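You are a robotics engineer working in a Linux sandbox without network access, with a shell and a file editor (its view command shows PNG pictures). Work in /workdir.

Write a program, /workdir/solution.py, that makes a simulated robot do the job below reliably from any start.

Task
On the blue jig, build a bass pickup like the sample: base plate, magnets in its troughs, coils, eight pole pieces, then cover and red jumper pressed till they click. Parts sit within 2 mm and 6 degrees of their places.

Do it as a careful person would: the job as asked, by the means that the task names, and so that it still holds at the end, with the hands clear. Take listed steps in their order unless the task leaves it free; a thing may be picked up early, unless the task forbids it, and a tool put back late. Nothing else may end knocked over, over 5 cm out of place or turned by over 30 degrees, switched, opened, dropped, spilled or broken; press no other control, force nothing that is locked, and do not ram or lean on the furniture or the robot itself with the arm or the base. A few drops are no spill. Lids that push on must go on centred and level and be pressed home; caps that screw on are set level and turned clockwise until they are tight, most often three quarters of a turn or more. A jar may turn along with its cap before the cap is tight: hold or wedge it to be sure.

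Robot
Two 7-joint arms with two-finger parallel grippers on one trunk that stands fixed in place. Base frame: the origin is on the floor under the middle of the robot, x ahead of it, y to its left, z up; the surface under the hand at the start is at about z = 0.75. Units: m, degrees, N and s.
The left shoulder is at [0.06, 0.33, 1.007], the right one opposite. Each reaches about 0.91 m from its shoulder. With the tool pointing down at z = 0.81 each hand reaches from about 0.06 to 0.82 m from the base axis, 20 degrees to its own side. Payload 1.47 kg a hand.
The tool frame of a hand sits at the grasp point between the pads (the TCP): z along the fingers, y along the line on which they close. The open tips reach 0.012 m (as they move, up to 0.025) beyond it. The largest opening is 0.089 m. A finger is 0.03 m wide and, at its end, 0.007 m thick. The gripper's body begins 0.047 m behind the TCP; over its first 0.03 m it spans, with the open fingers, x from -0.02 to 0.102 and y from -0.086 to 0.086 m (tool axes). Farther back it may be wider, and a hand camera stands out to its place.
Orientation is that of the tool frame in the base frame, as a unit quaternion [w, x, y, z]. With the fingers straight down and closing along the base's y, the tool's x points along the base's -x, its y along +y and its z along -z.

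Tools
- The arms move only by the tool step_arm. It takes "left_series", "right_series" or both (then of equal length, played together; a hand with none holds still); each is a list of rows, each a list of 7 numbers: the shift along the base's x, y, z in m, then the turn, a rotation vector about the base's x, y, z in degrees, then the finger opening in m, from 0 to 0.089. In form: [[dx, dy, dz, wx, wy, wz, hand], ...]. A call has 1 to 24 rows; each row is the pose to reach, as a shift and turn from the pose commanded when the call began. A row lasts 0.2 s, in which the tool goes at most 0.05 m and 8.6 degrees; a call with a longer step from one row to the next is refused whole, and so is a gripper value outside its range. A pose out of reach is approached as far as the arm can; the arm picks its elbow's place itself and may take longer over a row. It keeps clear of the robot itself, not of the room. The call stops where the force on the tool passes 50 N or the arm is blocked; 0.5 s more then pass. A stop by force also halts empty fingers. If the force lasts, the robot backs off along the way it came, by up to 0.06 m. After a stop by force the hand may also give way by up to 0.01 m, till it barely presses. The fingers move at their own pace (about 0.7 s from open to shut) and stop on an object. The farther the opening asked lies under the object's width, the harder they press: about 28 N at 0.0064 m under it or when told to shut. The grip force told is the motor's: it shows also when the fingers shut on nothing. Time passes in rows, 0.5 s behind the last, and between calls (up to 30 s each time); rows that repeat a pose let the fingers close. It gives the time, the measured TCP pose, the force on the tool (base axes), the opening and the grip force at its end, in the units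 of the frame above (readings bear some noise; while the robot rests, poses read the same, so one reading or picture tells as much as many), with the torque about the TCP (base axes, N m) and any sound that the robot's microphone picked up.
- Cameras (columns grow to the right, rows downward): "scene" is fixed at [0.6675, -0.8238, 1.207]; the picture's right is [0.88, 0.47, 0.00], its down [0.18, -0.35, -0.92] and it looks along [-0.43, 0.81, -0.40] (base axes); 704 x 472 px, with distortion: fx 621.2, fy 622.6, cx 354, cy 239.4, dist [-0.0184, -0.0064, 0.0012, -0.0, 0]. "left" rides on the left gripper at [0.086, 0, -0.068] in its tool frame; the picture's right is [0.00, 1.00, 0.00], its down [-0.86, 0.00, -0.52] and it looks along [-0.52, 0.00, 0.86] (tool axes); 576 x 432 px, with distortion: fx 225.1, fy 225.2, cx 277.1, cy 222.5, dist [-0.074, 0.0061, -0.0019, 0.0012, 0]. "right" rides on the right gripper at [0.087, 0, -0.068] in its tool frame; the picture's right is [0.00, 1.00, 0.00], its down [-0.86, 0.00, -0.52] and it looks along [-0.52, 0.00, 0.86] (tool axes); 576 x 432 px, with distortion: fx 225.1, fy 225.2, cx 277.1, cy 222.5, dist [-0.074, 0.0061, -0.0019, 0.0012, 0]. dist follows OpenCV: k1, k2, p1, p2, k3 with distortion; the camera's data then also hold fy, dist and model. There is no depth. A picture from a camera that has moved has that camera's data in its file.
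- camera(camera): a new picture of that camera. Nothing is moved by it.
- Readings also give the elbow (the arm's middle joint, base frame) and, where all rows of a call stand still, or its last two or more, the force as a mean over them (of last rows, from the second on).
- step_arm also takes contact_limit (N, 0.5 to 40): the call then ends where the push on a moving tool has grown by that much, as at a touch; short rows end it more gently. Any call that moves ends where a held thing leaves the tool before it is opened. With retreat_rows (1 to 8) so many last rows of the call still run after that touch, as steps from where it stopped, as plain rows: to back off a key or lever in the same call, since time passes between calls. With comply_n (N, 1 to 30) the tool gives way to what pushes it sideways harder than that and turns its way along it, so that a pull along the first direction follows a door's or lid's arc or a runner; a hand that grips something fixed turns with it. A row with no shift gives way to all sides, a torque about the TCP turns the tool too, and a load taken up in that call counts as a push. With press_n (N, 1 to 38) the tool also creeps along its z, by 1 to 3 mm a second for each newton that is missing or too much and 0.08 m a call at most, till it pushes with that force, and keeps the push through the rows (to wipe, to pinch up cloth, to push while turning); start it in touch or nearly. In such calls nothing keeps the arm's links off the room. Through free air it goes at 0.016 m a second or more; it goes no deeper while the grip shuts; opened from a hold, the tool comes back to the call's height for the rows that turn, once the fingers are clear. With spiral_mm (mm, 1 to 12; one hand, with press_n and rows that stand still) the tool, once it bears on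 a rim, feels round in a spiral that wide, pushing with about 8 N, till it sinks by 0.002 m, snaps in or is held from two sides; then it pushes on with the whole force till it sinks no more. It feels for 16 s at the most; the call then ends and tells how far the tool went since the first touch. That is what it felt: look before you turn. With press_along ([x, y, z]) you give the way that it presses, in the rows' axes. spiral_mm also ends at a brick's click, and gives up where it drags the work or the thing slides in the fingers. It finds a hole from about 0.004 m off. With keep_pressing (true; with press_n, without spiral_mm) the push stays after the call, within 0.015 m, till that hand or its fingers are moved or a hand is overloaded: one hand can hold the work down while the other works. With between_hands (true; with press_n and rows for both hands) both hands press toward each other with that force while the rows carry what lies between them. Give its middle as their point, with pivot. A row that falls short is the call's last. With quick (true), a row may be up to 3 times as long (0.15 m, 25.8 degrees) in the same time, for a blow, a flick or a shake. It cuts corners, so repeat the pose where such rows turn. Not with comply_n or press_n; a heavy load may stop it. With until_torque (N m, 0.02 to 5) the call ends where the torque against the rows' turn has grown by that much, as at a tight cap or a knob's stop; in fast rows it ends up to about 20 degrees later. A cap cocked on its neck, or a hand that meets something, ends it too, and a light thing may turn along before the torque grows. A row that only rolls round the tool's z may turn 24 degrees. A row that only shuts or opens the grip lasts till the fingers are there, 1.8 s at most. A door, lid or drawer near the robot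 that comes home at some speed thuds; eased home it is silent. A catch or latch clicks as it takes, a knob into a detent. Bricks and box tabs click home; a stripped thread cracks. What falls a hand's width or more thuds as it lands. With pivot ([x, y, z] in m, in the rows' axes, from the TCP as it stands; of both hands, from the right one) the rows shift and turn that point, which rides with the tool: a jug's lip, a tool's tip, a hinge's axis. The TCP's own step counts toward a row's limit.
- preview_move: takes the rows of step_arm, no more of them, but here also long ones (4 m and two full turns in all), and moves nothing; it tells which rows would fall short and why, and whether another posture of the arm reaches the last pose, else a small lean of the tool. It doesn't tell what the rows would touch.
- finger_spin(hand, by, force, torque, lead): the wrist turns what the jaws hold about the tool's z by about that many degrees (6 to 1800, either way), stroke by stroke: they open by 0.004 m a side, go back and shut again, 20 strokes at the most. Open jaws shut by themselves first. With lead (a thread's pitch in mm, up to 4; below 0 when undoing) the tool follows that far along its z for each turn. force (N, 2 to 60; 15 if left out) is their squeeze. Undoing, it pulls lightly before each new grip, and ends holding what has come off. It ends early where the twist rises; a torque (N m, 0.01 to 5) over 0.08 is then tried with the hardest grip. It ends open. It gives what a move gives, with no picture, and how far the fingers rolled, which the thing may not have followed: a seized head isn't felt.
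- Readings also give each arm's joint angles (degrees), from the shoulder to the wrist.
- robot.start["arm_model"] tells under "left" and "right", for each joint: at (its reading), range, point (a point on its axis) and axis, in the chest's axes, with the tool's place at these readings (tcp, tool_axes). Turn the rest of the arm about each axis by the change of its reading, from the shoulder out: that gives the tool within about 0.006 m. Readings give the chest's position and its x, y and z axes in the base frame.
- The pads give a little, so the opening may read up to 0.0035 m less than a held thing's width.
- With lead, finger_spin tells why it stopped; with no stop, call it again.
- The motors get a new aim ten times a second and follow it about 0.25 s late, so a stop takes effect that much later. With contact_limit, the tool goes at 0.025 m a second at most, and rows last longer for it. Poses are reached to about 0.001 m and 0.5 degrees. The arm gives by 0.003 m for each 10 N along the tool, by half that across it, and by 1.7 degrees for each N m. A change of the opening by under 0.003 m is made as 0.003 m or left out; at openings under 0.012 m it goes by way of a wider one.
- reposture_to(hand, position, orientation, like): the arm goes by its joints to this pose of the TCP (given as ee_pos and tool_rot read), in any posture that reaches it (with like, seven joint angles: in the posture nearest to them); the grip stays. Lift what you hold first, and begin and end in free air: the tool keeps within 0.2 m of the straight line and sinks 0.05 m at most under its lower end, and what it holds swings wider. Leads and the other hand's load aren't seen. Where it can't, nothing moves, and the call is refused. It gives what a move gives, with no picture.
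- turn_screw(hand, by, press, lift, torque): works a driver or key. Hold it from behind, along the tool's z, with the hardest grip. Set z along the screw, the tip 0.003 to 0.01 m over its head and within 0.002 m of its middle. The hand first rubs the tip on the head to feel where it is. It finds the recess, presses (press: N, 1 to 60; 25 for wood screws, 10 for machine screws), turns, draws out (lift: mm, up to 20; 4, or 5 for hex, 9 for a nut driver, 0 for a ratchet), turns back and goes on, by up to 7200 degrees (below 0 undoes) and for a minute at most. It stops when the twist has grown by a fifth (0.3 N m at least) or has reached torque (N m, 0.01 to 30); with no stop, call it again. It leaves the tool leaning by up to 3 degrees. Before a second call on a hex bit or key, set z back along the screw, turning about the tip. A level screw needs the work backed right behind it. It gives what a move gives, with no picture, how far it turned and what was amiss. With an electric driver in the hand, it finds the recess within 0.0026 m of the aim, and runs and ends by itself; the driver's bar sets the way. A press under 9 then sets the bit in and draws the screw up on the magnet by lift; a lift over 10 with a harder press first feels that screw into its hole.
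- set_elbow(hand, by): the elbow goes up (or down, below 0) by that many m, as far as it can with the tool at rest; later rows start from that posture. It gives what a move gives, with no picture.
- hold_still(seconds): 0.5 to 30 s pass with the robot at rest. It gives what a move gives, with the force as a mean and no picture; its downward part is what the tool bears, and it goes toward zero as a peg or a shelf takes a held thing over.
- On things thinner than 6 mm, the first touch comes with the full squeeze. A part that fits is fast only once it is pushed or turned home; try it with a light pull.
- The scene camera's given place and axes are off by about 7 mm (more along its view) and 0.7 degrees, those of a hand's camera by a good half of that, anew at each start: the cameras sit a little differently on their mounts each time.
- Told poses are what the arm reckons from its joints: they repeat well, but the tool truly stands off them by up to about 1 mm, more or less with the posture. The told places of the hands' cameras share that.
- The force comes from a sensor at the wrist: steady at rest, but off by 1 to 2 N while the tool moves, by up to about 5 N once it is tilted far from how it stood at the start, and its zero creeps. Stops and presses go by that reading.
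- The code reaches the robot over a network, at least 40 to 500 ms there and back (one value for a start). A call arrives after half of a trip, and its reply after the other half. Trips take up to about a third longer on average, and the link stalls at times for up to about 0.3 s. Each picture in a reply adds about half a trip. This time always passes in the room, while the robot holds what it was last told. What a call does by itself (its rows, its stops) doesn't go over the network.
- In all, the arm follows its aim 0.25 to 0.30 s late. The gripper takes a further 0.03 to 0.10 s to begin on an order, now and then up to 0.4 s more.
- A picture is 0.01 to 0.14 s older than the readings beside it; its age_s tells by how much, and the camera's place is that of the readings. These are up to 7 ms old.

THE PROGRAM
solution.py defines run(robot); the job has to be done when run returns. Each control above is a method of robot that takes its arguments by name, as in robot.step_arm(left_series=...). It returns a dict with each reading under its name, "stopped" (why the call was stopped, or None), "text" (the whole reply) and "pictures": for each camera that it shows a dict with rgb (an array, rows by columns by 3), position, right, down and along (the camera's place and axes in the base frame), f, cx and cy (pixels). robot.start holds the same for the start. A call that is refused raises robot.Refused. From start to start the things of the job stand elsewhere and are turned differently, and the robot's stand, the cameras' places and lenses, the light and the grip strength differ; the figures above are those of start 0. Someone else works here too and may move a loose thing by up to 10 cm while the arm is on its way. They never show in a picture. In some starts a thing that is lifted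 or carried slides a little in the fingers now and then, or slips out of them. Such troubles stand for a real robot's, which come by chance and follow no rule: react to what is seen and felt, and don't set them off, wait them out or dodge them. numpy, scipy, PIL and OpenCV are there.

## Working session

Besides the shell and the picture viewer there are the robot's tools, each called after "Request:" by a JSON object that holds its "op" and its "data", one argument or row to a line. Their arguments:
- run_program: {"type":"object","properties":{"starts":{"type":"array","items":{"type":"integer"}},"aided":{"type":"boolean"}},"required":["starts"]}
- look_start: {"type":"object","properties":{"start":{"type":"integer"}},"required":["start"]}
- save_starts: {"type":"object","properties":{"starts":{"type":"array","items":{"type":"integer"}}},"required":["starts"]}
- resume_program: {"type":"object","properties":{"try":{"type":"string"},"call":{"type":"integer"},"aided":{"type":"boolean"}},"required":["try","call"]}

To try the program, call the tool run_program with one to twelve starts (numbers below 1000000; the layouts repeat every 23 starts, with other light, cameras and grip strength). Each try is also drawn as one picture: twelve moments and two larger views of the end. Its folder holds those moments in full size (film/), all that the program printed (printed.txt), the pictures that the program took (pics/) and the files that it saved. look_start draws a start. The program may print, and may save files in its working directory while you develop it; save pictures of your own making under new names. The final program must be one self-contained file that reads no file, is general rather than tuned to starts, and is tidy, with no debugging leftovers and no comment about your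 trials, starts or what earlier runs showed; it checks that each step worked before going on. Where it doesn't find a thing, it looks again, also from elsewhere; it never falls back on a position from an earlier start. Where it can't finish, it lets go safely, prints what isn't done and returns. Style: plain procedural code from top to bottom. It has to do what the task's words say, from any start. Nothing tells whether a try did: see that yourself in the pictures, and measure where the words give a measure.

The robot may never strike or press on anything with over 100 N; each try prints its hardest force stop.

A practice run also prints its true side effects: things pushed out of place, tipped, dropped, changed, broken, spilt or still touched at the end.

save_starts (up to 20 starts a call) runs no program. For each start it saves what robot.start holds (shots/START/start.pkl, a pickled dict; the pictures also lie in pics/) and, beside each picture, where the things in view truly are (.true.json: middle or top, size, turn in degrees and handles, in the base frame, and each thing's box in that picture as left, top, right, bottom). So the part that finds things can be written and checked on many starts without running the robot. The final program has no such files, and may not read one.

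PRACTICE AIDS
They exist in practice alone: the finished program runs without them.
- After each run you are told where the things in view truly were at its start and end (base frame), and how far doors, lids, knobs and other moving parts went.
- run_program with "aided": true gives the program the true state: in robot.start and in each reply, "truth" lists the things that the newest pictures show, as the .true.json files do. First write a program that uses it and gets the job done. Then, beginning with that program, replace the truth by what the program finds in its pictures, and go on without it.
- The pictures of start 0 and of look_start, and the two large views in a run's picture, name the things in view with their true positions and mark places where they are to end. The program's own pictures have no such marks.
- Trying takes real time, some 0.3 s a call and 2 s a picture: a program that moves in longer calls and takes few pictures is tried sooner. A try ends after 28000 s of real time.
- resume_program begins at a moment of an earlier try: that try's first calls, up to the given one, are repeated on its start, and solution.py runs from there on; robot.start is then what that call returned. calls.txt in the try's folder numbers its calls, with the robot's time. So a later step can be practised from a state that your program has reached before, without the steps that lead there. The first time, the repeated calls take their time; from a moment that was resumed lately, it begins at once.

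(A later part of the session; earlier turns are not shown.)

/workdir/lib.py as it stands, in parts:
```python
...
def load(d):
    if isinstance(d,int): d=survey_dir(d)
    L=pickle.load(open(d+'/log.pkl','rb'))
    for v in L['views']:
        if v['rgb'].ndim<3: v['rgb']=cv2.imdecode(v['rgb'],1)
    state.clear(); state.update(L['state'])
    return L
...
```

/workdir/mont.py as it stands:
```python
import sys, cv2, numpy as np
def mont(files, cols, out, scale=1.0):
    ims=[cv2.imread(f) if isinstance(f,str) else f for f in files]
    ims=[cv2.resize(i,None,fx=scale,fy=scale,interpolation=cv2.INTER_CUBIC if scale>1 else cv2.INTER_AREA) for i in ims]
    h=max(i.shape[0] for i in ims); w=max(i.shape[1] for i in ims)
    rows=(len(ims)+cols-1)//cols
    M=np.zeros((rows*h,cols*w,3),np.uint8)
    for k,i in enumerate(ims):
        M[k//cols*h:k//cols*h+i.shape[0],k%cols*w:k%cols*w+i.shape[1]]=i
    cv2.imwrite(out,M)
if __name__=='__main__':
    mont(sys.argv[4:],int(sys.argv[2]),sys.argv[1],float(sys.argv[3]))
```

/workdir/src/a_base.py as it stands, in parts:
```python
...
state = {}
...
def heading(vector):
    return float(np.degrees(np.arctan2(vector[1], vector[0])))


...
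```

```bash
cd /workdir && cat src/f_plan.py src/g_act.py src/h_main.py
```

```text
# ---------------------------------------------------------------- choosing grips
# A plan holds a hand, the tool's pose on the part at the pick (`take`) and once the fingers have shut (`grip`),
# the fingers' opening, and the tool's pose for setting the part down (`put`), or None if it goes on the jig.

RAISING_TILT = 55


def grip_on(part, yaw, tilt, floor, offset=0.0, inset=None):
    """The tool in a part's frame, with the pads' lowest corner `floor` above the part's underside."""
    depth, slope = part["size"][2] - floor, np.tan(np.radians(max(abs(tilt), 1)))
    if inset is None:
        inset = min(depth * (1 / slope - slope) / 3, 0.015)
    side = 1 if tilt >= 0 else -1
    corner = apply(frame(offset, yaw=yaw), [-side * inset, 0, floor])
    return hand_frame(corner, yaw, tilt) @ frame(side * 0.015, 0, -tip_length(part["size"][int(yaw % 180 == 0)] - 0.002))


def clash(tool, width, gap, ground=TABLE):
    """How many points of the hand would be inside things that stand higher than the ground under the part."""
    across = np.arange(width / 2 + 0.002, gap / 2 + 0.0105, 0.002)
    fingers = np.meshgrid(np.linspace(-0.017, 0.017, 10), np.r_[across, -across],
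                          tip_length(width) - np.array([0, 0.005, 0.01, 0.016, 0.024, 0.034]))
    housing = [[x, y, z] for x, z in ((0.101, -0.068), (-0.022, -0.047), (-0.061, -0.1), (-0.13, -0.21))
               for y in np.linspace(-0.05, 0.05, 11)]
    points = apply(tool, np.vstack([np.reshape(fingers, (3, -1)).T, housing]))
    heights = heights_at(points)
    return float(np.sum((heights > ground - TABLE + 0.004) & (heights + MM > points[:, 2] - TABLE)))


def opening_for(width, skew=0.0):
    skew = np.radians(abs(skew))
    return min((width + 0.03 * np.sin(skew)) / np.cos(skew) + 0.009 + 0.01 * skew, OPEN)


def awkwardness(hand, tool):
    """A small cost for poses near the limits of the arm, or None beyond them."""
    span, roll = posture(hand, tool)
    if not (0.2 < span < FULL_STRETCH - 0.003 and roll > 4):
        return None
    return max(span - 0.625, 0) * 400 + max(40 - roll, 0) / 5


def spins(part):
    """The turns that leave a part the same."""
    return range(0, 360, 15) if part["round"] else (0,) if part is PLATE or part is LYING_JUMPER else (0, 180)


def final_grips(job):
    """The grips with which a hand can bring a part to its place, as (cost, hand, grip)."""
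    part, grips = job["part"], []
    for hand in HANDS:
        for yaw in (0, 180):
            for tilt in (0, 4, -4, 8, -8, 12, -12, 17, -17):
                grip = grip_on(part, yaw, tilt, job["floor"], job.get("offset", 0.0))
                cost = awkwardness(hand, state["jig"][hand] @ job["place"] @ grip)
                if cost is not None:
                    grips.append((cost + abs(tilt) ** 1.5, hand, grip))
    least = min([cost for cost, _, _ in grips], default=0)
    return [(cost - least, hand, grip) for cost, hand, grip in grips if cost < least + 25]


def next_steps(job, part, pose):
    """Picks that lead straight on, to the jig or, for a lying part, to its feet; as (cost, plan), cheapest first."""
    width, plans = part["size"][1], []
    if "upright" in part:
        grip = grip_on(part, 180, RAISING_TILT, 0.001, inset=part["corner"] - part["size"][0] / 2)
        grips = [(0, hand, grip) for hand in HANDS]
    else:
        grips = job["grips"]
    for cost, hand, grip in grips:
        for spin in spins(part):
            take = frame(yaw=spin) @ grip
            strain = awkwardness(hand, pose @ take)
            if strain is not None:
                plan = {"hand": hand, "take": take, "grip": grip, "width": width, "gap": opening_for(width), "put": None}
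                plans.append((cost + strain + clash(pose @ take, width, plan["gap"], pose[2, 3]) + 3 * (hand != state["busy"]), plan))
    return sorted(plans, key=lambda entry: entry[0])


def fetches(part, pose):
    """Picks that merely move a part, leaning the hand for reach, or taking it askew so that it turns as the fingers shut."""
    long = part["size"][0] > 0.05
    floor = 0.004 if part["round"] else 0.0 if part is PLATE else 0.001
    plans = []
    for yaw in (0, 90, 180, 270) if "upright" in part else (0, 180):
        width = part["size"][int(yaw % 180 == 0)]
        for tilt in (0, 10, 20, 27, 34, 41, 48, 54, -10, -20, -30):
            for offset in (0, -0.015, 0.015, -0.03, 0.03) if long else (0,):
                grip = grip_on(part, yaw, tilt, floor, offset)
                for skew in range(0, 180, 15) if part["round"] else (0, -12, 12, -24, 24, -36, 36, -48, 48)[:9 if long else 3]:
                    take = frame(offset, yaw=skew) @ frame(-offset) @ grip
                    askew = 0 if part["round"] else abs(skew)
                    cost = abs(tilt) / 2 + (askew + abs(offset) / MM / 2) * (3 if part is PLATE else 1)
                    for hand in HANDS:
                        strain = awkwardness(hand, pose @ take)
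                        if strain is not None and (askew < 30 or width < 0.03):
                            plans.append((cost + strain, {"hand": hand, "take": take, "grip": grip, "width": width,
                                                          "gap": opening_for(width, askew)}))
    plans = sorted(plans, key=lambda entry: entry[0])[:400]
    return sorted([(cost + clash(pose @ plan["take"], plan["width"], plan["gap"], pose[2, 3]), plan) for cost, plan in plans],
                  key=lambda entry: entry[0])


def free_spots(part, near):
    """Level poses where a part has bare table around it, the handiest first. The plate may also lie across the jig."""
    half = part["size"][:2] / 2 + (0.009 if part["size"][0] > 0.05 else 0.02)
    room = np.vstack([plan_grid(frame(), *halves, 0.006).reshape(-1, 3) for halves in (half, (0.02, part["size"][1] / 2 + 0.016))])
    table = plan_grid(state["bench"], 0.48, 0.16, 0.016).reshape(-1, 3)
    areas = [(table[heights_at(table) == 0], range(0, 180, 15), 0.004)]
    if part is PLATE:
        areas.append((plan_grid(state["bench"] @ frame(z=JIG_TOP), 0.008, 0.016, 0.008).reshape(-1, 3), (75, 90, 105), 0.016))
    spots = []
    for places, yaws, ground in areas:
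        for yaw in np.add(yaws, heading(state["bench"][:3, 0])):
            blocked = np.sum(heights_at(places[:, None] + apply(frame(yaw=yaw), room)) > ground, 1)
            costs = norm(places - near) * 50 + norm(places - state["bench"][:3, 3]) * 50 + blocked * 20
            spots += [(cost, place, yaw + turn) for cost, place in zip(costs[blocked < 2], places[blocked < 2]) for turn in (0, 180)]
    return [frame(*place, yaw=yaw) for _, place, yaw in sorted(spots, key=lambda entry: entry[0])[:4000]]


def best_put(job, part, plan, start, spots):
    """The cheapest way to set down what a plan holds so that the work can go on, as (cost, tool pose)."""
    hand, options = plan["hand"], []
    for rank, spot in enumerate(spots):
        put = spot @ plan["grip"]
        if plan.get("raises"):
            put = hand_frame(spot[:3, 3], heading(spot[:3, 0]), part["lean"])
            put = shifted(put, spot[:3, 3] - apply(put @ inverse(plan["grip"]), [0, 0, 0]))
            put = shifted(put, UP * (spot[2, 3] - lowest(put, plan["width"])))
        strain = awkwardness(hand, put)
        if strain is None or clash(put, plan["width"], plan["gap"], spot[2, 3]) > 2:
            continue
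        following = next_steps(job, job["part"] if plan.get("raises") else part, spot)
        if following:
            options.append((strain + following[0][0] + rank / 40 + norm(turn_between(start, put)) / 20, put))
        if len(options) > (6 if part["round"] or plan.get("raises") else 40):
            break
    return min(options, key=lambda entry: entry[0]) if options else None


def choose(job, part, pose):
    """The best plan for a loose part, or None."""
    onward = next_steps(job, part, pose)
    if onward and onward[0][0] < 35 and "upright" not in part:
        return onward[0][1]
    if "upright" in part:
        choices, picks = [], [(cost, {**plan, "raises": True}) for cost, plan in onward[:2]]
    else:
        choices, picks = onward[:1], []
    spots, tried = free_spots(part, pose[:3, 3]), []
    for cost, plan in sorted(picks + [(cost + 30, plan) for cost, plan in fetches(part, pose)], key=lambda entry: entry[0]):
        if len(tried) > 8 or any(total < cost for total, _ in choices):
            break
        if not any(hand == plan["hand"] and np.allclose(grip[:3, :3], plan["grip"][:3, :3]) for hand, grip in tried):
            tried.append((plan["hand"], plan["grip"]))
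            found = best_put(job, part, plan, pose @ plan["take"], spots)
            if found is not None:
                choices.append((cost + found[0] / 2, {**plan, "put": found[1]}))
    return min(choices, key=lambda entry: entry[0])[1] if choices else None


# ---------------------------------------------------------------- picking up, setting down and seating

def settle(hand, goal):
    """Goes to a pose close by and takes out what the arm misses it by."""
    stop = move(hand, goal, rest=2)
    for _ in range(2):
        miss = goal[:3, 3] - measured(hand)[:3, 3]
        if stop or norm(miss[:2]) < 0.2 * MM:
            break
        stop = move(hand, shifted(state["aim"][hand], 0.8 * miss), rest=2)
    return stop


def lower(hand, height, limit=4):
    """Feels straight down to a height of the TCP. Returns how far above it the hand ended."""
    start = state["aim"][hand]
    drop = measured(hand)[2, 3] - height
    depths = np.r_[np.arange(0, drop - 0.005, 0.004)[1:], np.arange(max(drop - 0.005, MM), drop, MM), drop]
    play(hand, [shifted(start, -UP * depth) for depth in depths], contact_limit=limit)
    return measured(hand)[2, 3] - height


def rise(hand, by):
    return move(hand, drawn_in(hand, shifted(state["aim"][hand], UP * by)), step=0.01)


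def holding(hand, width):
    return width - 0.0045 < finger_gap(hand) < width + 0.003


def let_go(hand, width):
    set_fingers(hand, max(width + 0.0035, 0.0125))
    rise(hand, 0.022)


def pick(plan, part, pose):
    """Takes a part after a last look at it. Returns whether the hand has it."""
    hand, width = plan["hand"], plan["width"]
    hover = shifted(pose @ plan["take"], UP * (part["size"][2] + (0.022 if part is PLATE else 0.009)))
    if travel(hand, drawn_in(hand, hover), plan["gap"]):
        return False
    view = take_view(hand)
    tilt = 0.5 if slant(pose) > 0 else 0.01
    seen, share = fit(part["outline"], [view], pose, (1.5, 1.5, 0.5, tilt, tilt, 0.01 if part["round"] else 1.5), (5, 3, 2, 2))
    if share < (0.15 if part is LYING_POLE else 0.45) or apart(seen, pose) > 0.005:
        return False
    goal = seen @ plan["take"]
    settle(hand, drawn_in(hand, shifted(goal, UP * (hover[2, 3] - goal[2, 3] - 0.004))))
    if part is PLATE and slant(pose) == 0:
        reach = (tip_length(width - 0.002) - tip_length(plan["gap"])) * -goal[2, 2]
        if not 0 < lower(hand, goal[2, 3] - reach - 0.003, limit=3) < 0.005:
            return False
        move(hand, shifted(measured(hand), UP * (reach + 0.0005)))
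    elif lower(hand, goal[2, 3]) > 0.0015:
        return False
    set_fingers(hand, 0.0)
    return holding(hand, width) and not rise(hand, 0.012) and holding(hand, width)


def set_down(hand, put, width):
    """Carries a part to a free spot and leaves it there."""
    if not travel(hand, drawn_in(hand, shifted(put, UP * 0.012)), below=0.004):
        move(hand, shifted(put, UP * 0.008))
        lower(hand, put[2, 3] - 0.003, limit=3)
    let_go(hand, width)


def line_up(job, hand, grip):
    """Looks at the held part and at its place in one picture. Returns the grip as it is and the tool's pose at the place."""
    part, view = job["part"], take_view(hand)
    spin = 0.01 if part["round"] else 0.6
    held, share = fit(part["outline"], [view], view["tool"] @ inverse(grip), (2, 0.5, 0.4 if part["round"] else 1, spin / 2, spin * 3, spin))
    base, _ = fit(job["landmarks"], [view], state["jig"][hand], (1.5, 1.5, 0.25, 0.1, 0.1, 0.4), (5, 3, 2, 2), [body(part, held, 0.002)])
    grip = inverse(held) @ view["tool"] if share > 0.4 else grip
    return grip, level(base, base[2, 3]) @ job["place"] @ grip


def seat(job, hand, grip):
    """Brings a held part over its place and feels it in. Returns whether it went down."""
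    width = job["part"]["size"][1]
    goal = state["jig"][hand] @ job["place"] @ grip
    if travel(hand, drawn_in(hand, shifted(goal, UP * job["hover"])), below=job["floor"]):
        return False
    for _ in range(2):
        grip, goal = line_up(job, hand, grip)
        settle(hand, shifted(goal, UP * job["hover"]))
    stop = max(0, state["jig"][hand][2, 3] + JIG_TOP + job["clear"] - lowest(goal, width - 0.002))
    settle(hand, shifted(goal, UP * (job["entry"] + 0.0015)))
    left = lower(hand, goal[2, 3] + stop - 0.002) - 0.002 + stop
    return left < (job["entry"] + stop) / 2


def placed(job, hand):
    """Looks at a part on the jig from two sides. Returns its pose on the jig, or None if it is not in its place."""
    part, jig = job["part"], state["jig"][hand]
    views = look_at(hand, (jig @ job["place"])[:3, 3])
    base, _ = fit(job["landmarks"], views, jig, (1.5, 1.5, 0.5, 0.2, 0.2, 0.4), (5, 3, 2, 2), [body(part, jig @ job["place"], MM)])
    spin = 0.01 if part["round"] else 2
    pose, share = fit(part["outline"], views, base @ job["place"], (2, 2, 2, spin / 2, spin, spin), (5, 3, 2, 2))
    miss = inverse(base @ job["place"]) @ pose
    good = share > 0.4 and norm(miss[:3, 3]) < 0.0016 and norm(turn_between(np.eye(4), miss)) < 3
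    return job["place"] @ level(miss, 0) if good else None


def install(job):
    """Finds a part, moves it until a hand can take it well, and puts it in its place. Returns its pose on the jig, or None."""
    kinds, hint = job["kinds"], None
    job["part"], job["grips"] = kinds[0], None
    job["grips"] = final_grips(job)
    for _ in range(10):
        found = locate(kinds, hint)
        if found is None:
            return None
        part, pose = found
        plan, hint = choose(job, part, pose), pose[:3, 3]
        if plan is None:
            return None
        hand = plan["hand"]
        if not pick(plan, part, pose):
            let_go(hand, plan["gap"] - 0.0035)
        elif plan["put"] is not None:
            set_down(hand, plan["put"], plan["width"])
            hint = apply(plan["put"] @ inverse(plan["grip"]), [0, 0, 0])
        else:
            seat(job, hand, plan["grip"])
            let_go(hand, plan["width"])
            return placed(job, hand)
    return None


# ---------------------------------------------------------------- the job

def begin(robot):
    start = robot.start
    state.update(robot=robot, reading=start, heard="", busy=None, fixtures=[], jig={})
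    state["shoulder"] = {hand: np.add(start["chest position"], start["arm_model"][hand]["point"][0]) for hand in HANDS}
    state["aim"] = {hand: measured(hand) for hand in HANDS}
    state["gap"] = {hand: OPEN for hand in HANDS}
    state["mount"] = {hand: np.eye(4) for hand in HANDS}
    state["gain"] = {hand: np.ones(3, np.float32) for hand in HANDS}
    state["heights"] = np.full(plan_grid(frame(), *BENCH, CELL).shape[:2], CLUTTER)


def prepare():
    """Finds the jig, calibrates both hands on it and looks over the bench. Returns whether that worked."""
    jig = state["bench"] = find_jig()
    if jig is None:
        return False
    for hand in HANDS:
        park(hand)
    for hand in HANDS:
        state["jig"][hand], share = calibrate(hand, jig)
    survey()
    state["fixtures"] = [(POLE, jig @ frame(side * 0.056, -side * 0.013), 0.025) for side in (-1, 1)]
    for _, pose in search(SAMPLE, state["survey"], jig, *BENCH, least=0.3)[:1]:
        state["fixtures"].append((PLATE, pose, 0.035))
    return True


def step(kinds, place, landmarks, floor, entry, clear=0.0, hover=None, **more):
    """One part to be fitted. Heights in mm: the fingertips hold it `floor` above its underside and stay `clear` above the jig;
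    it begins to engage `entry` above its place."""
    return {"kinds": kinds, "place": place, "landmarks": landmarks, "floor": floor * MM, "entry": entry * MM, "clear": clear * MM,
            "hover": (hover or entry + 4) * MM, **more}


def build():
    plate = install(step([PLATE], frame(z=JIG_TOP), JIG["outline"], floor=0, entry=9))
    if plate is None:
        return "the base plate"
    state["fixtures"].append((PLATE, state["bench"] @ plate, 0.04))
    landmarks = np.vstack([JIG["outline"], carried(plate, PLATE["outline"])])
    for y in (11.25, -11.25):
        if install(step([MAGNET], plate @ frame(0, y * MM, 1.5 * MM), landmarks, floor=1.8, entry=2, clear=3.5, hover=12)) is None:
            return "the magnets"
    coils = []
    for y, floor, clear in ((11.5, 4, 6.5), (-11.5, 9.5, 19.5)):
        coils.append(install(step([COIL], plate @ frame(0, y * MM, 6.5 * MM), landmarks, floor=floor, entry=5.5, clear=clear, hover=16)))
        if coils[-1] is None:
            return "the coils"
    for coil in coils:
        for k, (x, _) in enumerate(BORES):
            marks = np.vstack([rim(box(45, 10.5), 13, WHITER), *(rim(circle(5.1, *bore), 13, -WHITER) for bore in BORES[k:])])
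            if install(step([POLE, LYING_POLE], coil @ frame(x * MM), carried(coil, marks), floor=10, entry=13, clear=19.5)) is None:
                return "the pole pieces"
    return None


def run(robot):
    begin(robot)
    missing = build() if prepare() else "the jig"
    print("not done:", missing)
```

```bash
cd /workdir && cat dev.py lib.py sv.py build.sh; ls; ls runs
```

```text
import pickle, time, traceback, sys
LOG = {"views": [], "truth": [], "fits": [], "snaps": []}
_run = run
def _p(pose, ref=None):
    if pose is None: return "None"
    if ref is not None: pose = inverse(ref) @ pose
    return "[%.2f %.2f %.2f|%.1f %.1f %.1f]" % (*(pose[:3, 3] * 1000), *turn_between(np.eye(4), pose))
def _say(*a): print("%4.0f v%d" % (state["reading"]["time"], len(LOG["views"]) - 1), *a)
def take_view(hand):
    reply = state["robot"].camera(camera=hand)
    view = make_view(hand, reply["pictures"][hand], measured(hand), finger_gap(hand))
    view["n"] = len(LOG["views"]); view["time"] = state["reading"]["time"]; view["tag"] = traceback.extract_stack()[-2].name
    LOG["views"].append(view); LOG["truth"].append(reply.get("truth"))
    return view
def _wrap(name, after):
    inner = globals()[name]
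    def outer(*a, **k):
        r = inner(*a, **k)
        after(r, *a, **k)
        return r
    globals()[name] = outer
def _fit(r, outline, views, pose, *a, **k):
    who = traceback.extract_stack()[-3].name
    LOG["fits"].append((who, [v["n"] for v in views], outline, pose, r[0], r[1]))
    if who not in ("refine", "find_jig"): _say("  fit", who, len(outline), _p(r[0], pose), "%.2f" % r[1])
def _play(r, hand, poses, **k):
    R = state["reading"]; J = R[hand + "_joint angles"]
    extra = [l for l in R["text"].splitlines() if any(w in l.lower() for w in ("sound", "click", "thud", "spiral", "felt", "short"))]
    if r or extra: _say("  play", hand, k or "", str(r)[:110], "F", np.round(R[hand + "_force"], 1), " / ".join(extra)[:260])
    if abs(J[4]) > 100 or R[hand + "_elbow"][2] < 0.97: _say("  posture", hand, J, R[hand + "_elbow"])
def _choose(r, job, part, pose):
    if r is None: return _say("PLAN none")
    _say("PLAN", r["hand"], "direct" if r["put"] is None else "raise" if r.get("raises") else "fetch", "tilt %.0f" % np.degrees(np.arcsin(r["grip"][2, 0])),
         "skew %.0f" % (wrap(2 * (heading(r["take"][:3, 1]) - heading(r["grip"][:3, 1]))) / 2), "clash", clash(pose @ r["take"], r["width"], r["gap"], pose[2, 3]),
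         "" if r["put"] is None else np.round(apply(inverse(state["bench"]), r["put"][:3, 3]) * 1000))
def _snap(job):
    LOG["snaps"].append((state["reading"]["time"], pickle.dumps({k: v for k, v in state.items() if k not in ("robot", "reading", "heard", "survey")})))
_wrap("fit", _fit); _wrap("play", _play); _wrap("choose", _choose)
_wrap("refine", lambda r, part, views, pose: _say("  refine", part["name"], _p(r[0]), "%.2f" % r[1]))
_wrap("inspect", lambda r, kinds, point: _say("inspect", kinds[0]["name"], np.round(point * 1000), "None" if r is None else ("lying " if "upright" in r[0] else "") + _p(r[1])))
_wrap("survey", lambda r, **k: _say("SURVEY", k))
_wrap("pick", lambda r, plan, part, pose: _say("pick", r, "gap %.1f" % (finger_gap(plan["hand"]) * 1000), "F", np.round(state["reading"][plan["hand"] + "_force"], 1)))
_wrap("lower", lambda r, hand, height, **k: _say("  lower left %.2f" % (r * 1000), "F", np.round(state["reading"][hand + "_force"], 1)))
_wrap("settle", lambda r, hand, goal: _say("  settle", _p(measured(hand), goal)) if norm(measured(hand)[:2, 3] - goal[:2, 3]) > 0.0003 else None)
_wrap("seat", lambda r, *a: _say("seat", r))
_wrap("placed", lambda r, job, hand: _say("PLACED", job["part"]["name"], _p(r, job["place"])))
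_wrap("install", lambda r, job: _snap(job))
def run(robot):
    t0 = time.time(); c0 = time.process_time()
    try:
        _run(robot)
    except Exception:
        print(traceback.format_exc())
    LOG["state"] = {k: v for k, v in state.items() if k not in ("robot", "reading", "heard", "survey")}
    for v in LOG["views"]: v["rgb"] = cv2.imencode(".png", v["rgb"])[1]
    pickle.dump(LOG, open("log.pkl", "wb"))
    with open("trace.txt", "w") as f: f.write("\n".join(TRACE))
    print("real", round(time.time() - t0), "cpu", round(time.process_time() - c0), "views", len(LOG["views"]))
TRACE = []
def _say(*a): TRACE.append(" ".join(map(str, ("%4.0f v%d" % (state["reading"]["time"], len(LOG["views"]) - 1), *a))))
"""dev helpers: exec the src parts into this module's globals"""
import glob, pickle, json, os, sys, time
PARTS = sorted(glob.glob('/workdir/src/*.py'))
for _p in PARTS:
    exec(compile(open(_p).read(), _p, 'exec'), globals())
from mont import mont
def survey_dir(k):
    for r in ('009','010','011'):
        d=f'/workdir/runs/{r}_start{k}'
        if os.path.exists(d+'/log.pkl'): return d
def load(d):
    if isinstance(d,int): d=survey_dir(d)
    L=pickle.load(open(d+'/log.pkl','rb'))
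    for v in L['views']:
        if v['rgb'].ndim<3: v['rgb']=cv2.imdecode(v['rgb'],1)
    state.clear(); state.update(L['state'])
    return L
def truths(L, last=True):
    """merge: list of dicts"""
    out=[]
    for T in (L['truth'][::-1] if last else L['truth']):
        for t in T or []:
            pass
    return out
def save(name,img):
    cv2.imwrite('/workdir/v/'+name+'.png', np.clip(img,0,255).astype(np.uint8)[...,::-1] if img.ndim==3 else np.clip(img,0,255).astype(np.uint8))
def all_truth(L):
    """things over all pictures of a log, latest position wins for unique names"""
    out=[]
    for T in L['truth']:
        for t in T or []:
            same=[o for o in out if o['name']==t['name'] and np.linalg.norm(np.subtract(o['centre'],t['centre']))<0.004]
            if not same: out.append(t)
    return out
def jig_grid(jig, a0,a1,b0,b1,cell,z):
    a,b=np.meshgrid(np.arange(a0,a1,cell),np.arange(b1,b0,-cell))
    return apply(jig,np.stack([a,b,np.full_like(a,z)],-1))
def mosaic(views, grid):
    best=np.full(grid.shape[:2],1e9); img=np.zeros(grid.shape,np.float32)
    for v in views:
        im,seen=from_above(v,grid)
        eye=camera_pose(v)[:3,3]
        d=norm(grid-eye); cost=d*d/(eye[2]-grid[...,2])
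        ok=seen&(cost<best)
        img[ok]=im[ok]; best[ok]=cost[ok]
    return img,best
def crop(v, point, half=24, scale=4, draw=None):
    px=project(v,np.array([point]))[0]
    M=np.array([[scale,0,scale*(half-px[0])],[0,scale,scale*(half-px[1])]],float)
    im=cv2.warpAffine(np.clip(colours(v),0,255).astype(np.uint8)[...,::-1],M,(2*half*scale,2*half*scale),flags=cv2.INTER_CUBIC)
    for pts,col in draw or []:
        for q in pts:
            q=M@np.r_[q,1]; cv2.circle(im,(int(round(q[0])),int(round(q[1]))),1,col,-1)
    return im
def near_views(views,point,n):
    p=np.array([point]); c=[(norm(camera_pose(v)[:3,3]-p[0]),i) for i,v in enumerate(views) if visible(v,p)[0]]
    return [views[i] for d,i in sorted(c)[:n]]
def draw_fit(v, outline, pose, im, M, col):
    P=carried(pose,outline); eye=camera_pose(v)[:3,3]
    one,other=(np.sum(P[:,k:k+3]*(eye-P[:,:3]),-1)>0 for k in (9,12))
    keep=(one!=other)&visible(v,P[:,:3])
    for q in project(v,P[keep,:3]):
        q=M@np.r_[q,1]; cv2.circle(im,(int(round(q[0]*8)),int(round(q[1]*8))),7,col,-1,cv2.LINE_AA,3)
def shot(L, n, scale=1.0, centre=(277,222), size=(576,432), fits=True):
    v=L['views'][n]
    if len(centre)==3: centre=project(v,np.array([centre]))[0]
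    M=np.array([[scale,0,size[0]/2-scale*centre[0]],[0,scale,size[1]/2-scale*centre[1]]],float)
    im=cv2.warpAffine(v['rgb'][...,::-1].copy(),M,size,flags=cv2.INTER_CUBIC)
    if fits:
        for k,(who,ns,outline,p0,p1,sh) in enumerate([f for f in L.get('fits',[]) if n in f[1] and f[0]!='<genexpr>']):
            draw_fit(v,outline,p1,im,M,[(0,255,0),(255,0,255),(0,255,255)][k%3])
    cv2.putText(im,'%d %s'%(n,v.get('tag','')),(4,14),0,0.5,(255,255,255),1)
    return im
"""sv.py RUN cols scale [cx,cy,w,h] [nofit] n n n -> v/a.png"""
from lib import *
a=sys.argv[1:]; L=load('runs/'+a.pop(0)); cols=int(a.pop(0)); scale=float(a.pop(0))
c=(277,222); size=(int(576*min(scale,1)),int(432*min(scale,1))); fits=True
if ',' in a[0]:
    q=list(map(float,a.pop(0).split(','))); c=q[:-2]; size=(int(q[-2]),int(q[-1]))
if a[0]=='nofit': a.pop(0); fits=False
mont([shot(L,int(n),scale,c,size,fits) for n in a],cols,'v/a.png')
#!/bin/sh
cd /workdir; cat src/*.py > solution.py; [ "$1" = dev ] && cat dev.py >> solution.py; python3 -m py_compile solution.py
__pycache__
build.sh
dev.py
lib.py
lib0.py
mont.py
pics
runs
shots
show.py
solution.py
src
src_old
start0
sv.py
t2.py
t_ba.py
t_begin.py
t_col.py
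t_dbg.py
t_det.py
t_map.py
t_mos.py
t_plan.py
t_rect.py
t_sing.py
t_survey.py
v
vis0.py
zoom.py
003_start5
004_start0
005_start0
006_start0
007_start0
008_start0
009_start0
009_start6
010_start1
010_start10
010_start11
010_start12
010_start2
010_start3
010_start4
010_start5
010_start7
010_start8
010_start9
011_start13
011_start14
011_start15
011_start16
011_start17
011_start18
011_start19
011_start20
011_start21
011_start22
012_start0
013_start0
013_start11
```

```bash
cd /workdir && cut -c1-220 runs/013_start0/trace.txt; echo ------; cut -c1-220 runs/013_start11/trace.txt; ls runs/013_start0; cat runs/013_start0/calls.txt | tail -40 | cut -c1-200
```

```text
  50 v7   play left {'contact_limit': 3} stopped in row 6 (left hand): the force on the tool changed by as much as was asked; the commanded pose now li F [0.1 0.  0.4] 
  50 v7   fit calibrate 508 [-1.30 3.06 -0.00|0.0 0.0 0.1] 0.93
  92 v13   play right {'contact_limit': 3} stopped in row 7 (right hand): the force on the tool changed by as much as was asked; the commanded pose now l F [-0.2  0.1  0.1] 
  92 v13   fit calibrate 508 [-3.20 1.38 0.00|0.0 -0.0 -0.0] 0.92
 142 v27 SURVEY {}
 152 v29   fit <genexpr> 358 [0.57 2.72 -3.87|-2.4 0.1 -2.4] 0.97
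 152 v29   refine base plate [388.00 412.35 751.11|-0.0 -0.0 81.5] 0.84
 152 v29 inspect base plate [391. 412. 754.] [388.00 412.35 751.11|-0.0 -0.0 81.5]
 152 v29 PLAN left direct tilt 0 skew 0 clash 0.0 
 157 v30   fit pick 358 [0.00 -0.00 0.00|0.0 0.0 0.0] 0.00
 157 v30 pick False gap 58.3 F [ 0.1  0.1 -0.1]
 169 v32   fit <genexpr> 358 [-3.88 0.60 -4.15|-0.1 -0.4 2.1] 1.00
 169 v32   refine base plate [446.60 339.76 751.46|0.0 -0.0 80.1] 0.98
 169 v32 inspect base plate [388. 412. 751.] [446.60 339.76 751.46|0.0 -0.0 80.1]
 169 v32 PLAN left direct tilt 0 skew 0 clash 0.0 
 173 v33   fit pick 358 [0.14 0.66 0.27|0.0 0.0 -0.1] 1.00
 180 v33   lower left 0.29 F [0.  0.1 0. ]
 184 v33 pick True gap 49.9 F [ 0.   0.  -1.3]
 192 v34   fit line_up 358 [1.69 -0.04 0.23|-0.1 0.1 -0.1] 1.00
 192 v34   fit line_up 508 [-0.53 -0.16 0.11|0.0 -0.0 0.1] 0.89
 194 v35   fit line_up 358 [-0.06 0.21 -0.59|-0.1 -0.1 -0.0] 1.00
 194 v35   fit line_up 508 [0.19 0.09 -0.14|0.0 0.0 -0.1] 0.98
 201 v35   settle [0.10 0.36 0.12|0.3 0.1 -0.1]
 204 v35   play left {'contact_limit': 4} stopped in row 7 (left hand): the force on the tool changed by as much as was asked; the commanded pose now li F [-0.2  0.6  0.3] 
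 204 v35   lower left 3.68 F [-0.2  0.6  0.3]
 204 v35 seat True
 214 v37   fit placed 508 [0.36 0.44 0.26|0.1 0.1 -0.0] 0.76
 214 v37   fit placed 358 [0.21 0.24 1.43|1.3 0.0 0.1] 0.88
 214 v37 PLACED base plate [0.21 0.24 0.00|0.0 0.0 0.1]
 221 v39   fit <genexpr> 180 [-0.77 1.48 -0.11|-0.0 -0.7 -2.3] 0.54
 221 v39   refine magnet [432.77 134.18 762.03|0.0 -0.0 88.0] 0.53
 221 v39   fit <genexpr> 180 [0.29 0.38 0.12|-0.0 -0.4 -3.0] 0.66
 221 v39   refine magnet [384.32 133.35 762.05|0.0 -0.0 93.2] 0.64
 221 v39   fit <genexpr> 180 [-3.21 -6.64 9.46|-0.1 -1.6 -4.2] 0.60
 221 v39   refine magnet [382.16 134.25 759.30|0.0 -0.0 92.9] 0.56
 221 v39 inspect magnet [432. 133. 762.] [432.77 134.18 762.03|0.0 -0.0 88.0]
 221 v39 PLAN left direct tilt 0 skew 0 clash 0.0 
 228 v40   fit pick 180 [-0.25 0.28 0.15|-0.0 0.1 0.0] 0.53
 233 v40   settle [0.41 0.40 0.51|0.2 0.0 0.3]
 235 v40   lower left 0.54 F [ 0.   0.3 -0.2]
 239 v40 pick True gap 10.0 F [-0.1  0.3 -0.5]
 246 v40   play left  stopped in row 4 (left hand): the held thing left the tool; the commanded pose is now the measured one F [ 0.4  0.3 -0.2] 
 246 v40 seat False
 255 v42   fit placed 866 [0.00 0.12 0.05|0.3 0.0 -0.1] 0.85
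 255 v42   fit placed 180 [0.99 0.03 1.23|0.0 -0.5 0.4] 0.31
 255 v42 PLACED magnet None
------
  46 v7   play left {'contact_limit': 3} stopped in row 9 (left hand): the force on the tool changed by as much as was asked; the commanded pose now li F [0.1 0.2 0.5] 
  46 v7   fit calibrate 508 [-1.39 -2.34 -0.00|-0.0 0.0 0.4] 0.89
  84 v13   play right {'contact_limit': 3} stopped in row 9 (right hand): the force on the tool changed by as much as was asked; the commanded pose now l F [-0.1 -0.3  0.6] 
  84 v13   fit calibrate 508 [-3.14 -2.64 -0.00|0.0 -0.0 0.3] 0.90
 129 v27 SURVEY {}
 138 v29   fit <genexpr> 358 [-0.73 0.87 1.50|0.1 -0.3 1.7] 0.99
 138 v29   refine base plate [677.65 389.67 751.16|0.0 -0.0 7.7] 1.00
 138 v29 inspect base plate [679. 389. 754.] [677.65 389.67 751.16|0.0 -0.0 7.7]
 138 v29 PLAN left direct tilt 0 skew 0 clash 0.0 
 141 v30   fit pick 358 [0.18 -0.10 0.34|-0.0 -0.4 0.0] 0.99
 148 v30   lower left 0.92 F [0.1 0.1 0. ]
 150 v30 pick False gap 0.0 F [2.1 0.5 4.8]
 160 v32   fit <genexpr> 358 [-1.41 0.07 1.32|0.2 -0.2 -2.2] 0.96
 160 v32   refine base plate [679.17 380.42 751.01|0.0 -0.0 9.8] 0.96
 160 v32 inspect base plate [678. 390. 751.] [679.17 380.42 751.01|0.0 -0.0 9.8]
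 160 v32 PLAN left direct tilt 0 skew 0 clash 0.0 
 163 v33   fit pick 358 [0.10 0.13 0.55|-0.0 -0.4 0.1] 0.99
 168 v33   settle [-0.70 -0.58 -0.41|0.2 -0.0 0.1]
 171 v33   lower left -0.64 F [ 0.3  0.3 -0.1]
 174 v33 pick True gap 50.1 F [ 0.2  0.2 -1.5]
 178 v33   play left  stopped in row 17 (left hand): the held thing left the tool; the commanded pose is now the measured one F [0.4 0.4 0.1] 
 178 v33 seat False
 187 v35   fit placed 508 [0.53 -0.92 -0.90|0.2 0.2 0.1] 0.83
 187 v35   fit placed 358 [-0.05 -1.63 -3.55|0.9 3.1 10.2] 0.35
 187 v35 PLACED base plate None
calls.txt
film
film.png
log.pkl
pics
printed.txt
solution.py
trace.txt
84 180.4 s step_arm
85 182.2 s step_arm
86 183.9 s step_arm
87 189.7 s step_arm
88 191.8 s step_arm
89 192.4 s camera
90 194.2 s step_arm
91 194.6 s camera
92 196.4 s step_arm
93 198.0 s step_arm
94 199.5 s step_arm
95 201.1 s step_arm
96 203.5 s step_arm
97 205.0 s step_arm
98 206.8 s step_arm
99 208.0 s step_arm
100 210.8 s step_arm
101 211.2 s camera
102 213.5 s step_arm
103 213.9 s camera
104 218.5 s step_arm
105 218.9 s camera
106 221.1 s step_arm
107 221.7 s camera
108 227.5 s step_arm
109 228.0 s camera
110 229.8 s step_arm
111 231.4 s step_arm
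112 232.9 s step_arm
113 235.3 s step_arm
114 237.1 s step_arm
115 238.6 s step_arm
116 244.3 s step_arm
117 245.9 s step_arm
118 247.8 s step_arm
119 249.6 s step_arm
120 252.4 s step_arm
121 252.8 s camera
122 255.0 s step_arm
123 255.4 s camera
```

View /workdir/start0/pics/000_scene.png

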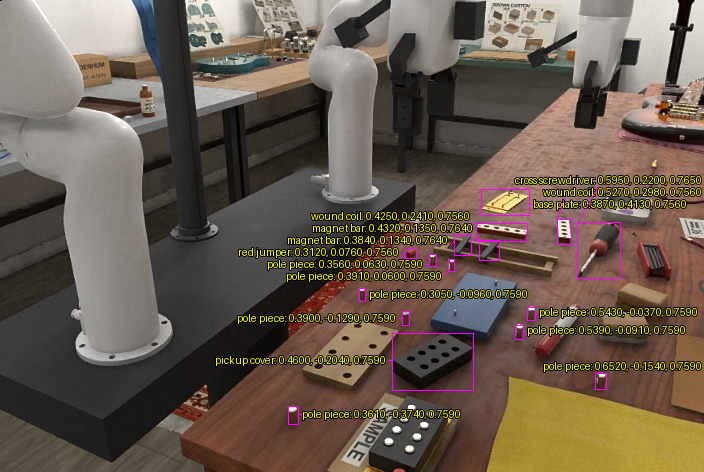

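```bash
cd /workdir && ls runs/013_start11/film runs/013_start0/film; cat runs/013_start11/printed.txt; cat runs/013_start11/calls.txt | tail -22; python3 - <<'E'
from lib import *
for r in ('013_start0','013_start11'):
    L=load('runs/'+r)
    print(r, 'jig', state['jig']['left'][:3,3], heading(state['jig']['left'][:3,0]))
    for n in range(len(L['views'])-5,len(L['views'])):
        v=L['views'][n]
        print(n,v['tag'],v['time'],np.round(v['tool'][:3,3],4))
        for t in L['truth'][n] or []:
            if t['name'] in ('base plate','magnet bar') or 'jig' in t['name']: print('    ',{k:t[k] for k in t if k!='box'})
E
```

```text
runs/013_start0/film:
00_0s.png
01_23s.png
02_35s.png
03_55s.png
04_76s.png
05_97s.png
06_109s.png
07_133s.png
08_159s.png
09_192s.png
10_218s.png
11_256s.png

runs/013_start11/film:
00_0s.png
01_16s.png
02_37s.png
03_51s.png
04_63s.png
05_81s.png
06_94s.png
07_114s.png
08_129s.png
09_143s.png
10_167s.png
11_187s.png
not done: the base plate
real 183 cpu 8 views 36
78 152.7 s step_arm
79 154.3 s step_arm
80 156.0 s step_arm
81 158.0 s step_arm
82 158.2 s camera
83 160.2 s step_arm
84 160.4 s camera
85 163.4 s step_arm
86 163.6 s camera
87 165.2 s step_arm
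88 166.6 s step_arm
89 168.0 s step_arm
90 171.0 s step_arm
91 172.6 s step_arm
92 174.0 s step_arm
93 178.0 s step_arm
94 179.8 s step_arm
95 181.4 s step_arm
96 184.7 s step_arm
97 184.9 s camera
98 186.9 s step_arm
99 187.1 s camera
013_start0 jig [ 0.46560187 -0.04620714  0.75141099] -89.9871926936379
38 look_at 218.5 [0.4135 0.0981 0.8465]
     {'name': 'base plate', 'centre': [0.465, -0.045, 0.772], 'size': [0.13, 0.05, 0.012], 'yaw': -90.0, 'tilt': 0, 'foot_top_z': [0.766, 0.778]}
     {'name': 'magnet bar', 'centre': [0.432, 0.135, 0.764], 'size': [0.076, 0.01, 0.005], 'yaw': -92.0, 'tilt': 0, 'foot_top_z': [0.762, 0.767]}
     {'name': 'magnet bar', 'centre': [0.384, 0.134, 0.764], 'size': [0.076, 0.01, 0.005], 'yaw': -87.0, 'tilt': 0, 'foot_top_z': [0.762, 0.767]}
39 look_at 221.1 [0.4515 0.1691 0.8466]
     {'name': 'base plate', 'centre': [0.465, -0.045, 0.772], 'size': [0.13, 0.05, 0.012], 'yaw': -90.0, 'tilt': 0, 'foot_top_z': [0.766, 0.778]}
     {'name': 'magnet bar', 'centre': [0.432, 0.135, 0.764], 'size': [0.076, 0.01, 0.005], 'yaw': -92.0, 'tilt': 0, 'foot_top_z': [0.762, 0.767]}
     {'name': 'magnet bar', 'centre': [0.384, 0.134, 0.764], 'size': [0.076, 0.01, 0.005], 'yaw': -87.0, 'tilt': 0, 'foot_top_z': [0.762, 0.767]}
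40 pick 227.5 [0.4328 0.1346 0.803 ]
     {'name': 'base plate', 'centre': [0.465, -0.045, 0.772], 'size': [0.13, 0.05, 0.012], 'yaw': -90.0, 'tilt': 0, 'foot_top_z': [0.766, 0.778]}
     {'name': 'magnet bar', 'centre': [0.432, 0.135, 0.764], 'size': [0.076, 0.01, 0.005], 'yaw': -92.0, 'tilt': 0, 'foot_top_z': [0.762, 0.767]}
     {'name': 'magnet bar', 'centre': [0.384, 0.134, 0.764], 'size': [0.076, 0.01, 0.005], 'yaw': -87.0, 'tilt': 0, 'foot_top_z': [0.762, 0.767]}
41 look_at 252.4 [ 0.5042 -0.0168  0.8531]
     {'name': 'base plate', 'centre': [0.465, -0.045, 0.772], 'size': [0.13, 0.05, 0.012], 'yaw': -90.0, 'tilt': 0, 'foot_top_z': [0.766, 0.778]}
     {'name': 'magnet bar', 'centre': [0.463, -0.041, 0.773], 'size': [0.076, 0.01, 0.005], 'yaw': 86.0, 'tilt': 180, 'foot_top_z': [0.77, 0.775]}
     {'name': 'magnet bar', 'centre': [0.384, 0.134, 0.764], 'size': [0.076, 0.01, 0.005], 'yaw': -87.0, 'tilt': 0, 'foot_top_z': [0.762, 0.767]}
     {'name': 'blue jig', 'centre': [0.465, -0.045, 0.762], 'size': [0.16, 0.08, 0.024], 'yaw': -90.0, 'tilt': 0, 'foot_top_z': [0.75, 0.774]}
42 look_at 255.0 [ 0.4502 -0.0762  0.8523]
     {'name': 'base plate', 'centre': [0.465, -0.045, 0.772], 'size': [0.13, 0.05, 0.012], 'yaw': -90.0, 'tilt': 0, 'foot_top_z': [0.766, 0.778]}
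     {'name': 'magnet bar', 'centre': [0.463, -0.041, 0.773], 'size': [0.076, 0.01, 0.005], 'yaw': 86.0, 'tilt': 180, 'foot_top_z': [0.77, 0.775]}
     {'name': 'magnet bar', 'centre': [0.384, 0.134, 0.764], 'size': [0.076, 0.01, 0.005], 'yaw': -87.0, 'tilt': 0, 'foot_top_z': [0.762, 0.767]}
     {'name': 'blue jig', 'centre': [0.465, -0.045, 0.762], 'size': [0.16, 0.08, 0.024], 'yaw': -90.0, 'tilt': 0, 'foot_top_z': [0.75, 0.774]}
013_start11 jig [0.66523785 0.05433123 0.75051095] -89.91549001892993
31 look_at 158.0 [0.6733 0.429  0.8355]
     {'name': 'base plate', 'centre': [0.679, 0.381, 0.756], 'size': [0.13, 0.05, 0.012], 'yaw': 10.0, 'tilt': 0, 'foot_top_z': [0.75, 0.762]}
     {'name': 'magnet bar', 'centre': [0.572, 0.202, 0.764], 'size': [0.076, 0.01, 0.005], 'yaw': -96.0, 'tilt': 0, 'foot_top_z': [0.762, 0.767]}
     {'name': 'magnet bar', 'centre': [0.524, 0.204, 0.764], 'size': [0.076, 0.01, 0.005], 'yaw': -91.0, 'tilt': 0, 'foot_top_z': [0.762, 0.767]}
32 look_at 160.2 [0.6815 0.349  0.8357]
     {'name': 'base plate', 'centre': [0.679, 0.381, 0.756], 'size': [0.13, 0.05, 0.012], 'yaw': 10.0, 'tilt': 0, 'foot_top_z': [0.75, 0.762]}
     {'name': 'magnet bar', 'centre': [0.572, 0.202, 0.764], 'size': [0.076, 0.01, 0.005], 'yaw': -96.0, 'tilt': 0, 'foot_top_z': [0.762, 0.767]}
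     {'name': 'magnet bar', 'centre': [0.524, 0.204, 0.764], 'size': [0.076, 0.01, 0.005], 'yaw': -91.0, 'tilt': 0, 'foot_top_z': [0.762, 0.767]}
33 pick 163.4 [0.6786 0.38   0.7996]
     {'name': 'base plate', 'centre': [0.679, 0.381, 0.756], 'size': [0.13, 0.05, 0.012], 'yaw': 10.0, 'tilt': 0, 'foot_top_z': [0.75, 0.762]}
     {'name': 'magnet bar', 'centre': [0.572, 0.202, 0.764], 'size': [0.076, 0.01, 0.005], 'yaw': -96.0, 'tilt': 0, 'foot_top_z': [0.762, 0.767]}
     {'name': 'magnet bar', 'centre': [0.524, 0.204, 0.764], 'size': [0.076, 0.01, 0.005], 'yaw': -91.0, 'tilt': 0, 'foot_top_z': [0.762, 0.767]}
34 look_at 184.7 [0.682  0.091  0.8506]
     {'name': 'base plate', 'centre': [0.66, 0.084, 0.776], 'size': [0.13, 0.05, 0.012], 'yaw': -79.0, 'tilt': 10, 'foot_top_z': [0.766, 0.786]}
     {'name': 'magnet bar', 'centre': [0.572, 0.202, 0.764], 'size': [0.076, 0.01, 0.005], 'yaw': -96.0, 'tilt': 0, 'foot_top_z': [0.762, 0.767]}
     {'name': 'magnet bar', 'centre': [0.524, 0.204, 0.764], 'size': [0.076, 0.01, 0.005], 'yaw': -91.0, 'tilt': 0, 'foot_top_z': [0.762, 0.767]}
     {'name': 'blue jig', 'centre': [0.665, 0.055, 0.762], 'size': [0.16, 0.08, 0.024], 'yaw': -90.0, 'tilt': 0, 'foot_top_z': [0.75, 0.774]}
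35 look_at 186.9 [0.6491 0.0177 0.8505]
     {'name': 'base plate', 'centre': [0.66, 0.084, 0.776], 'size': [0.13, 0.05, 0.012], 'yaw': -79.0, 'tilt': 10, 'foot_top_z': [0.766, 0.786]}
     {'name': 'magnet bar', 'centre': [0.572, 0.202, 0.764], 'size': [0.076, 0.01, 0.005], 'yaw': -96.0, 'tilt': 0, 'foot_top_z': [0.762, 0.767]}
     {'name': 'magnet bar', 'centre': [0.524, 0.204, 0.764], 'size': [0.076, 0.01, 0.005], 'yaw': -91.0, 'tilt': 0, 'foot_top_z': [0.762, 0.767]}
     {'name': 'blue jig', 'centre': [0.665, 0.055, 0.762], 'size': [0.16, 0.08, 0.024], 'yaw': -90.0, 'tilt': 0, 'foot_top_z': [0.75, 0.774]}
```

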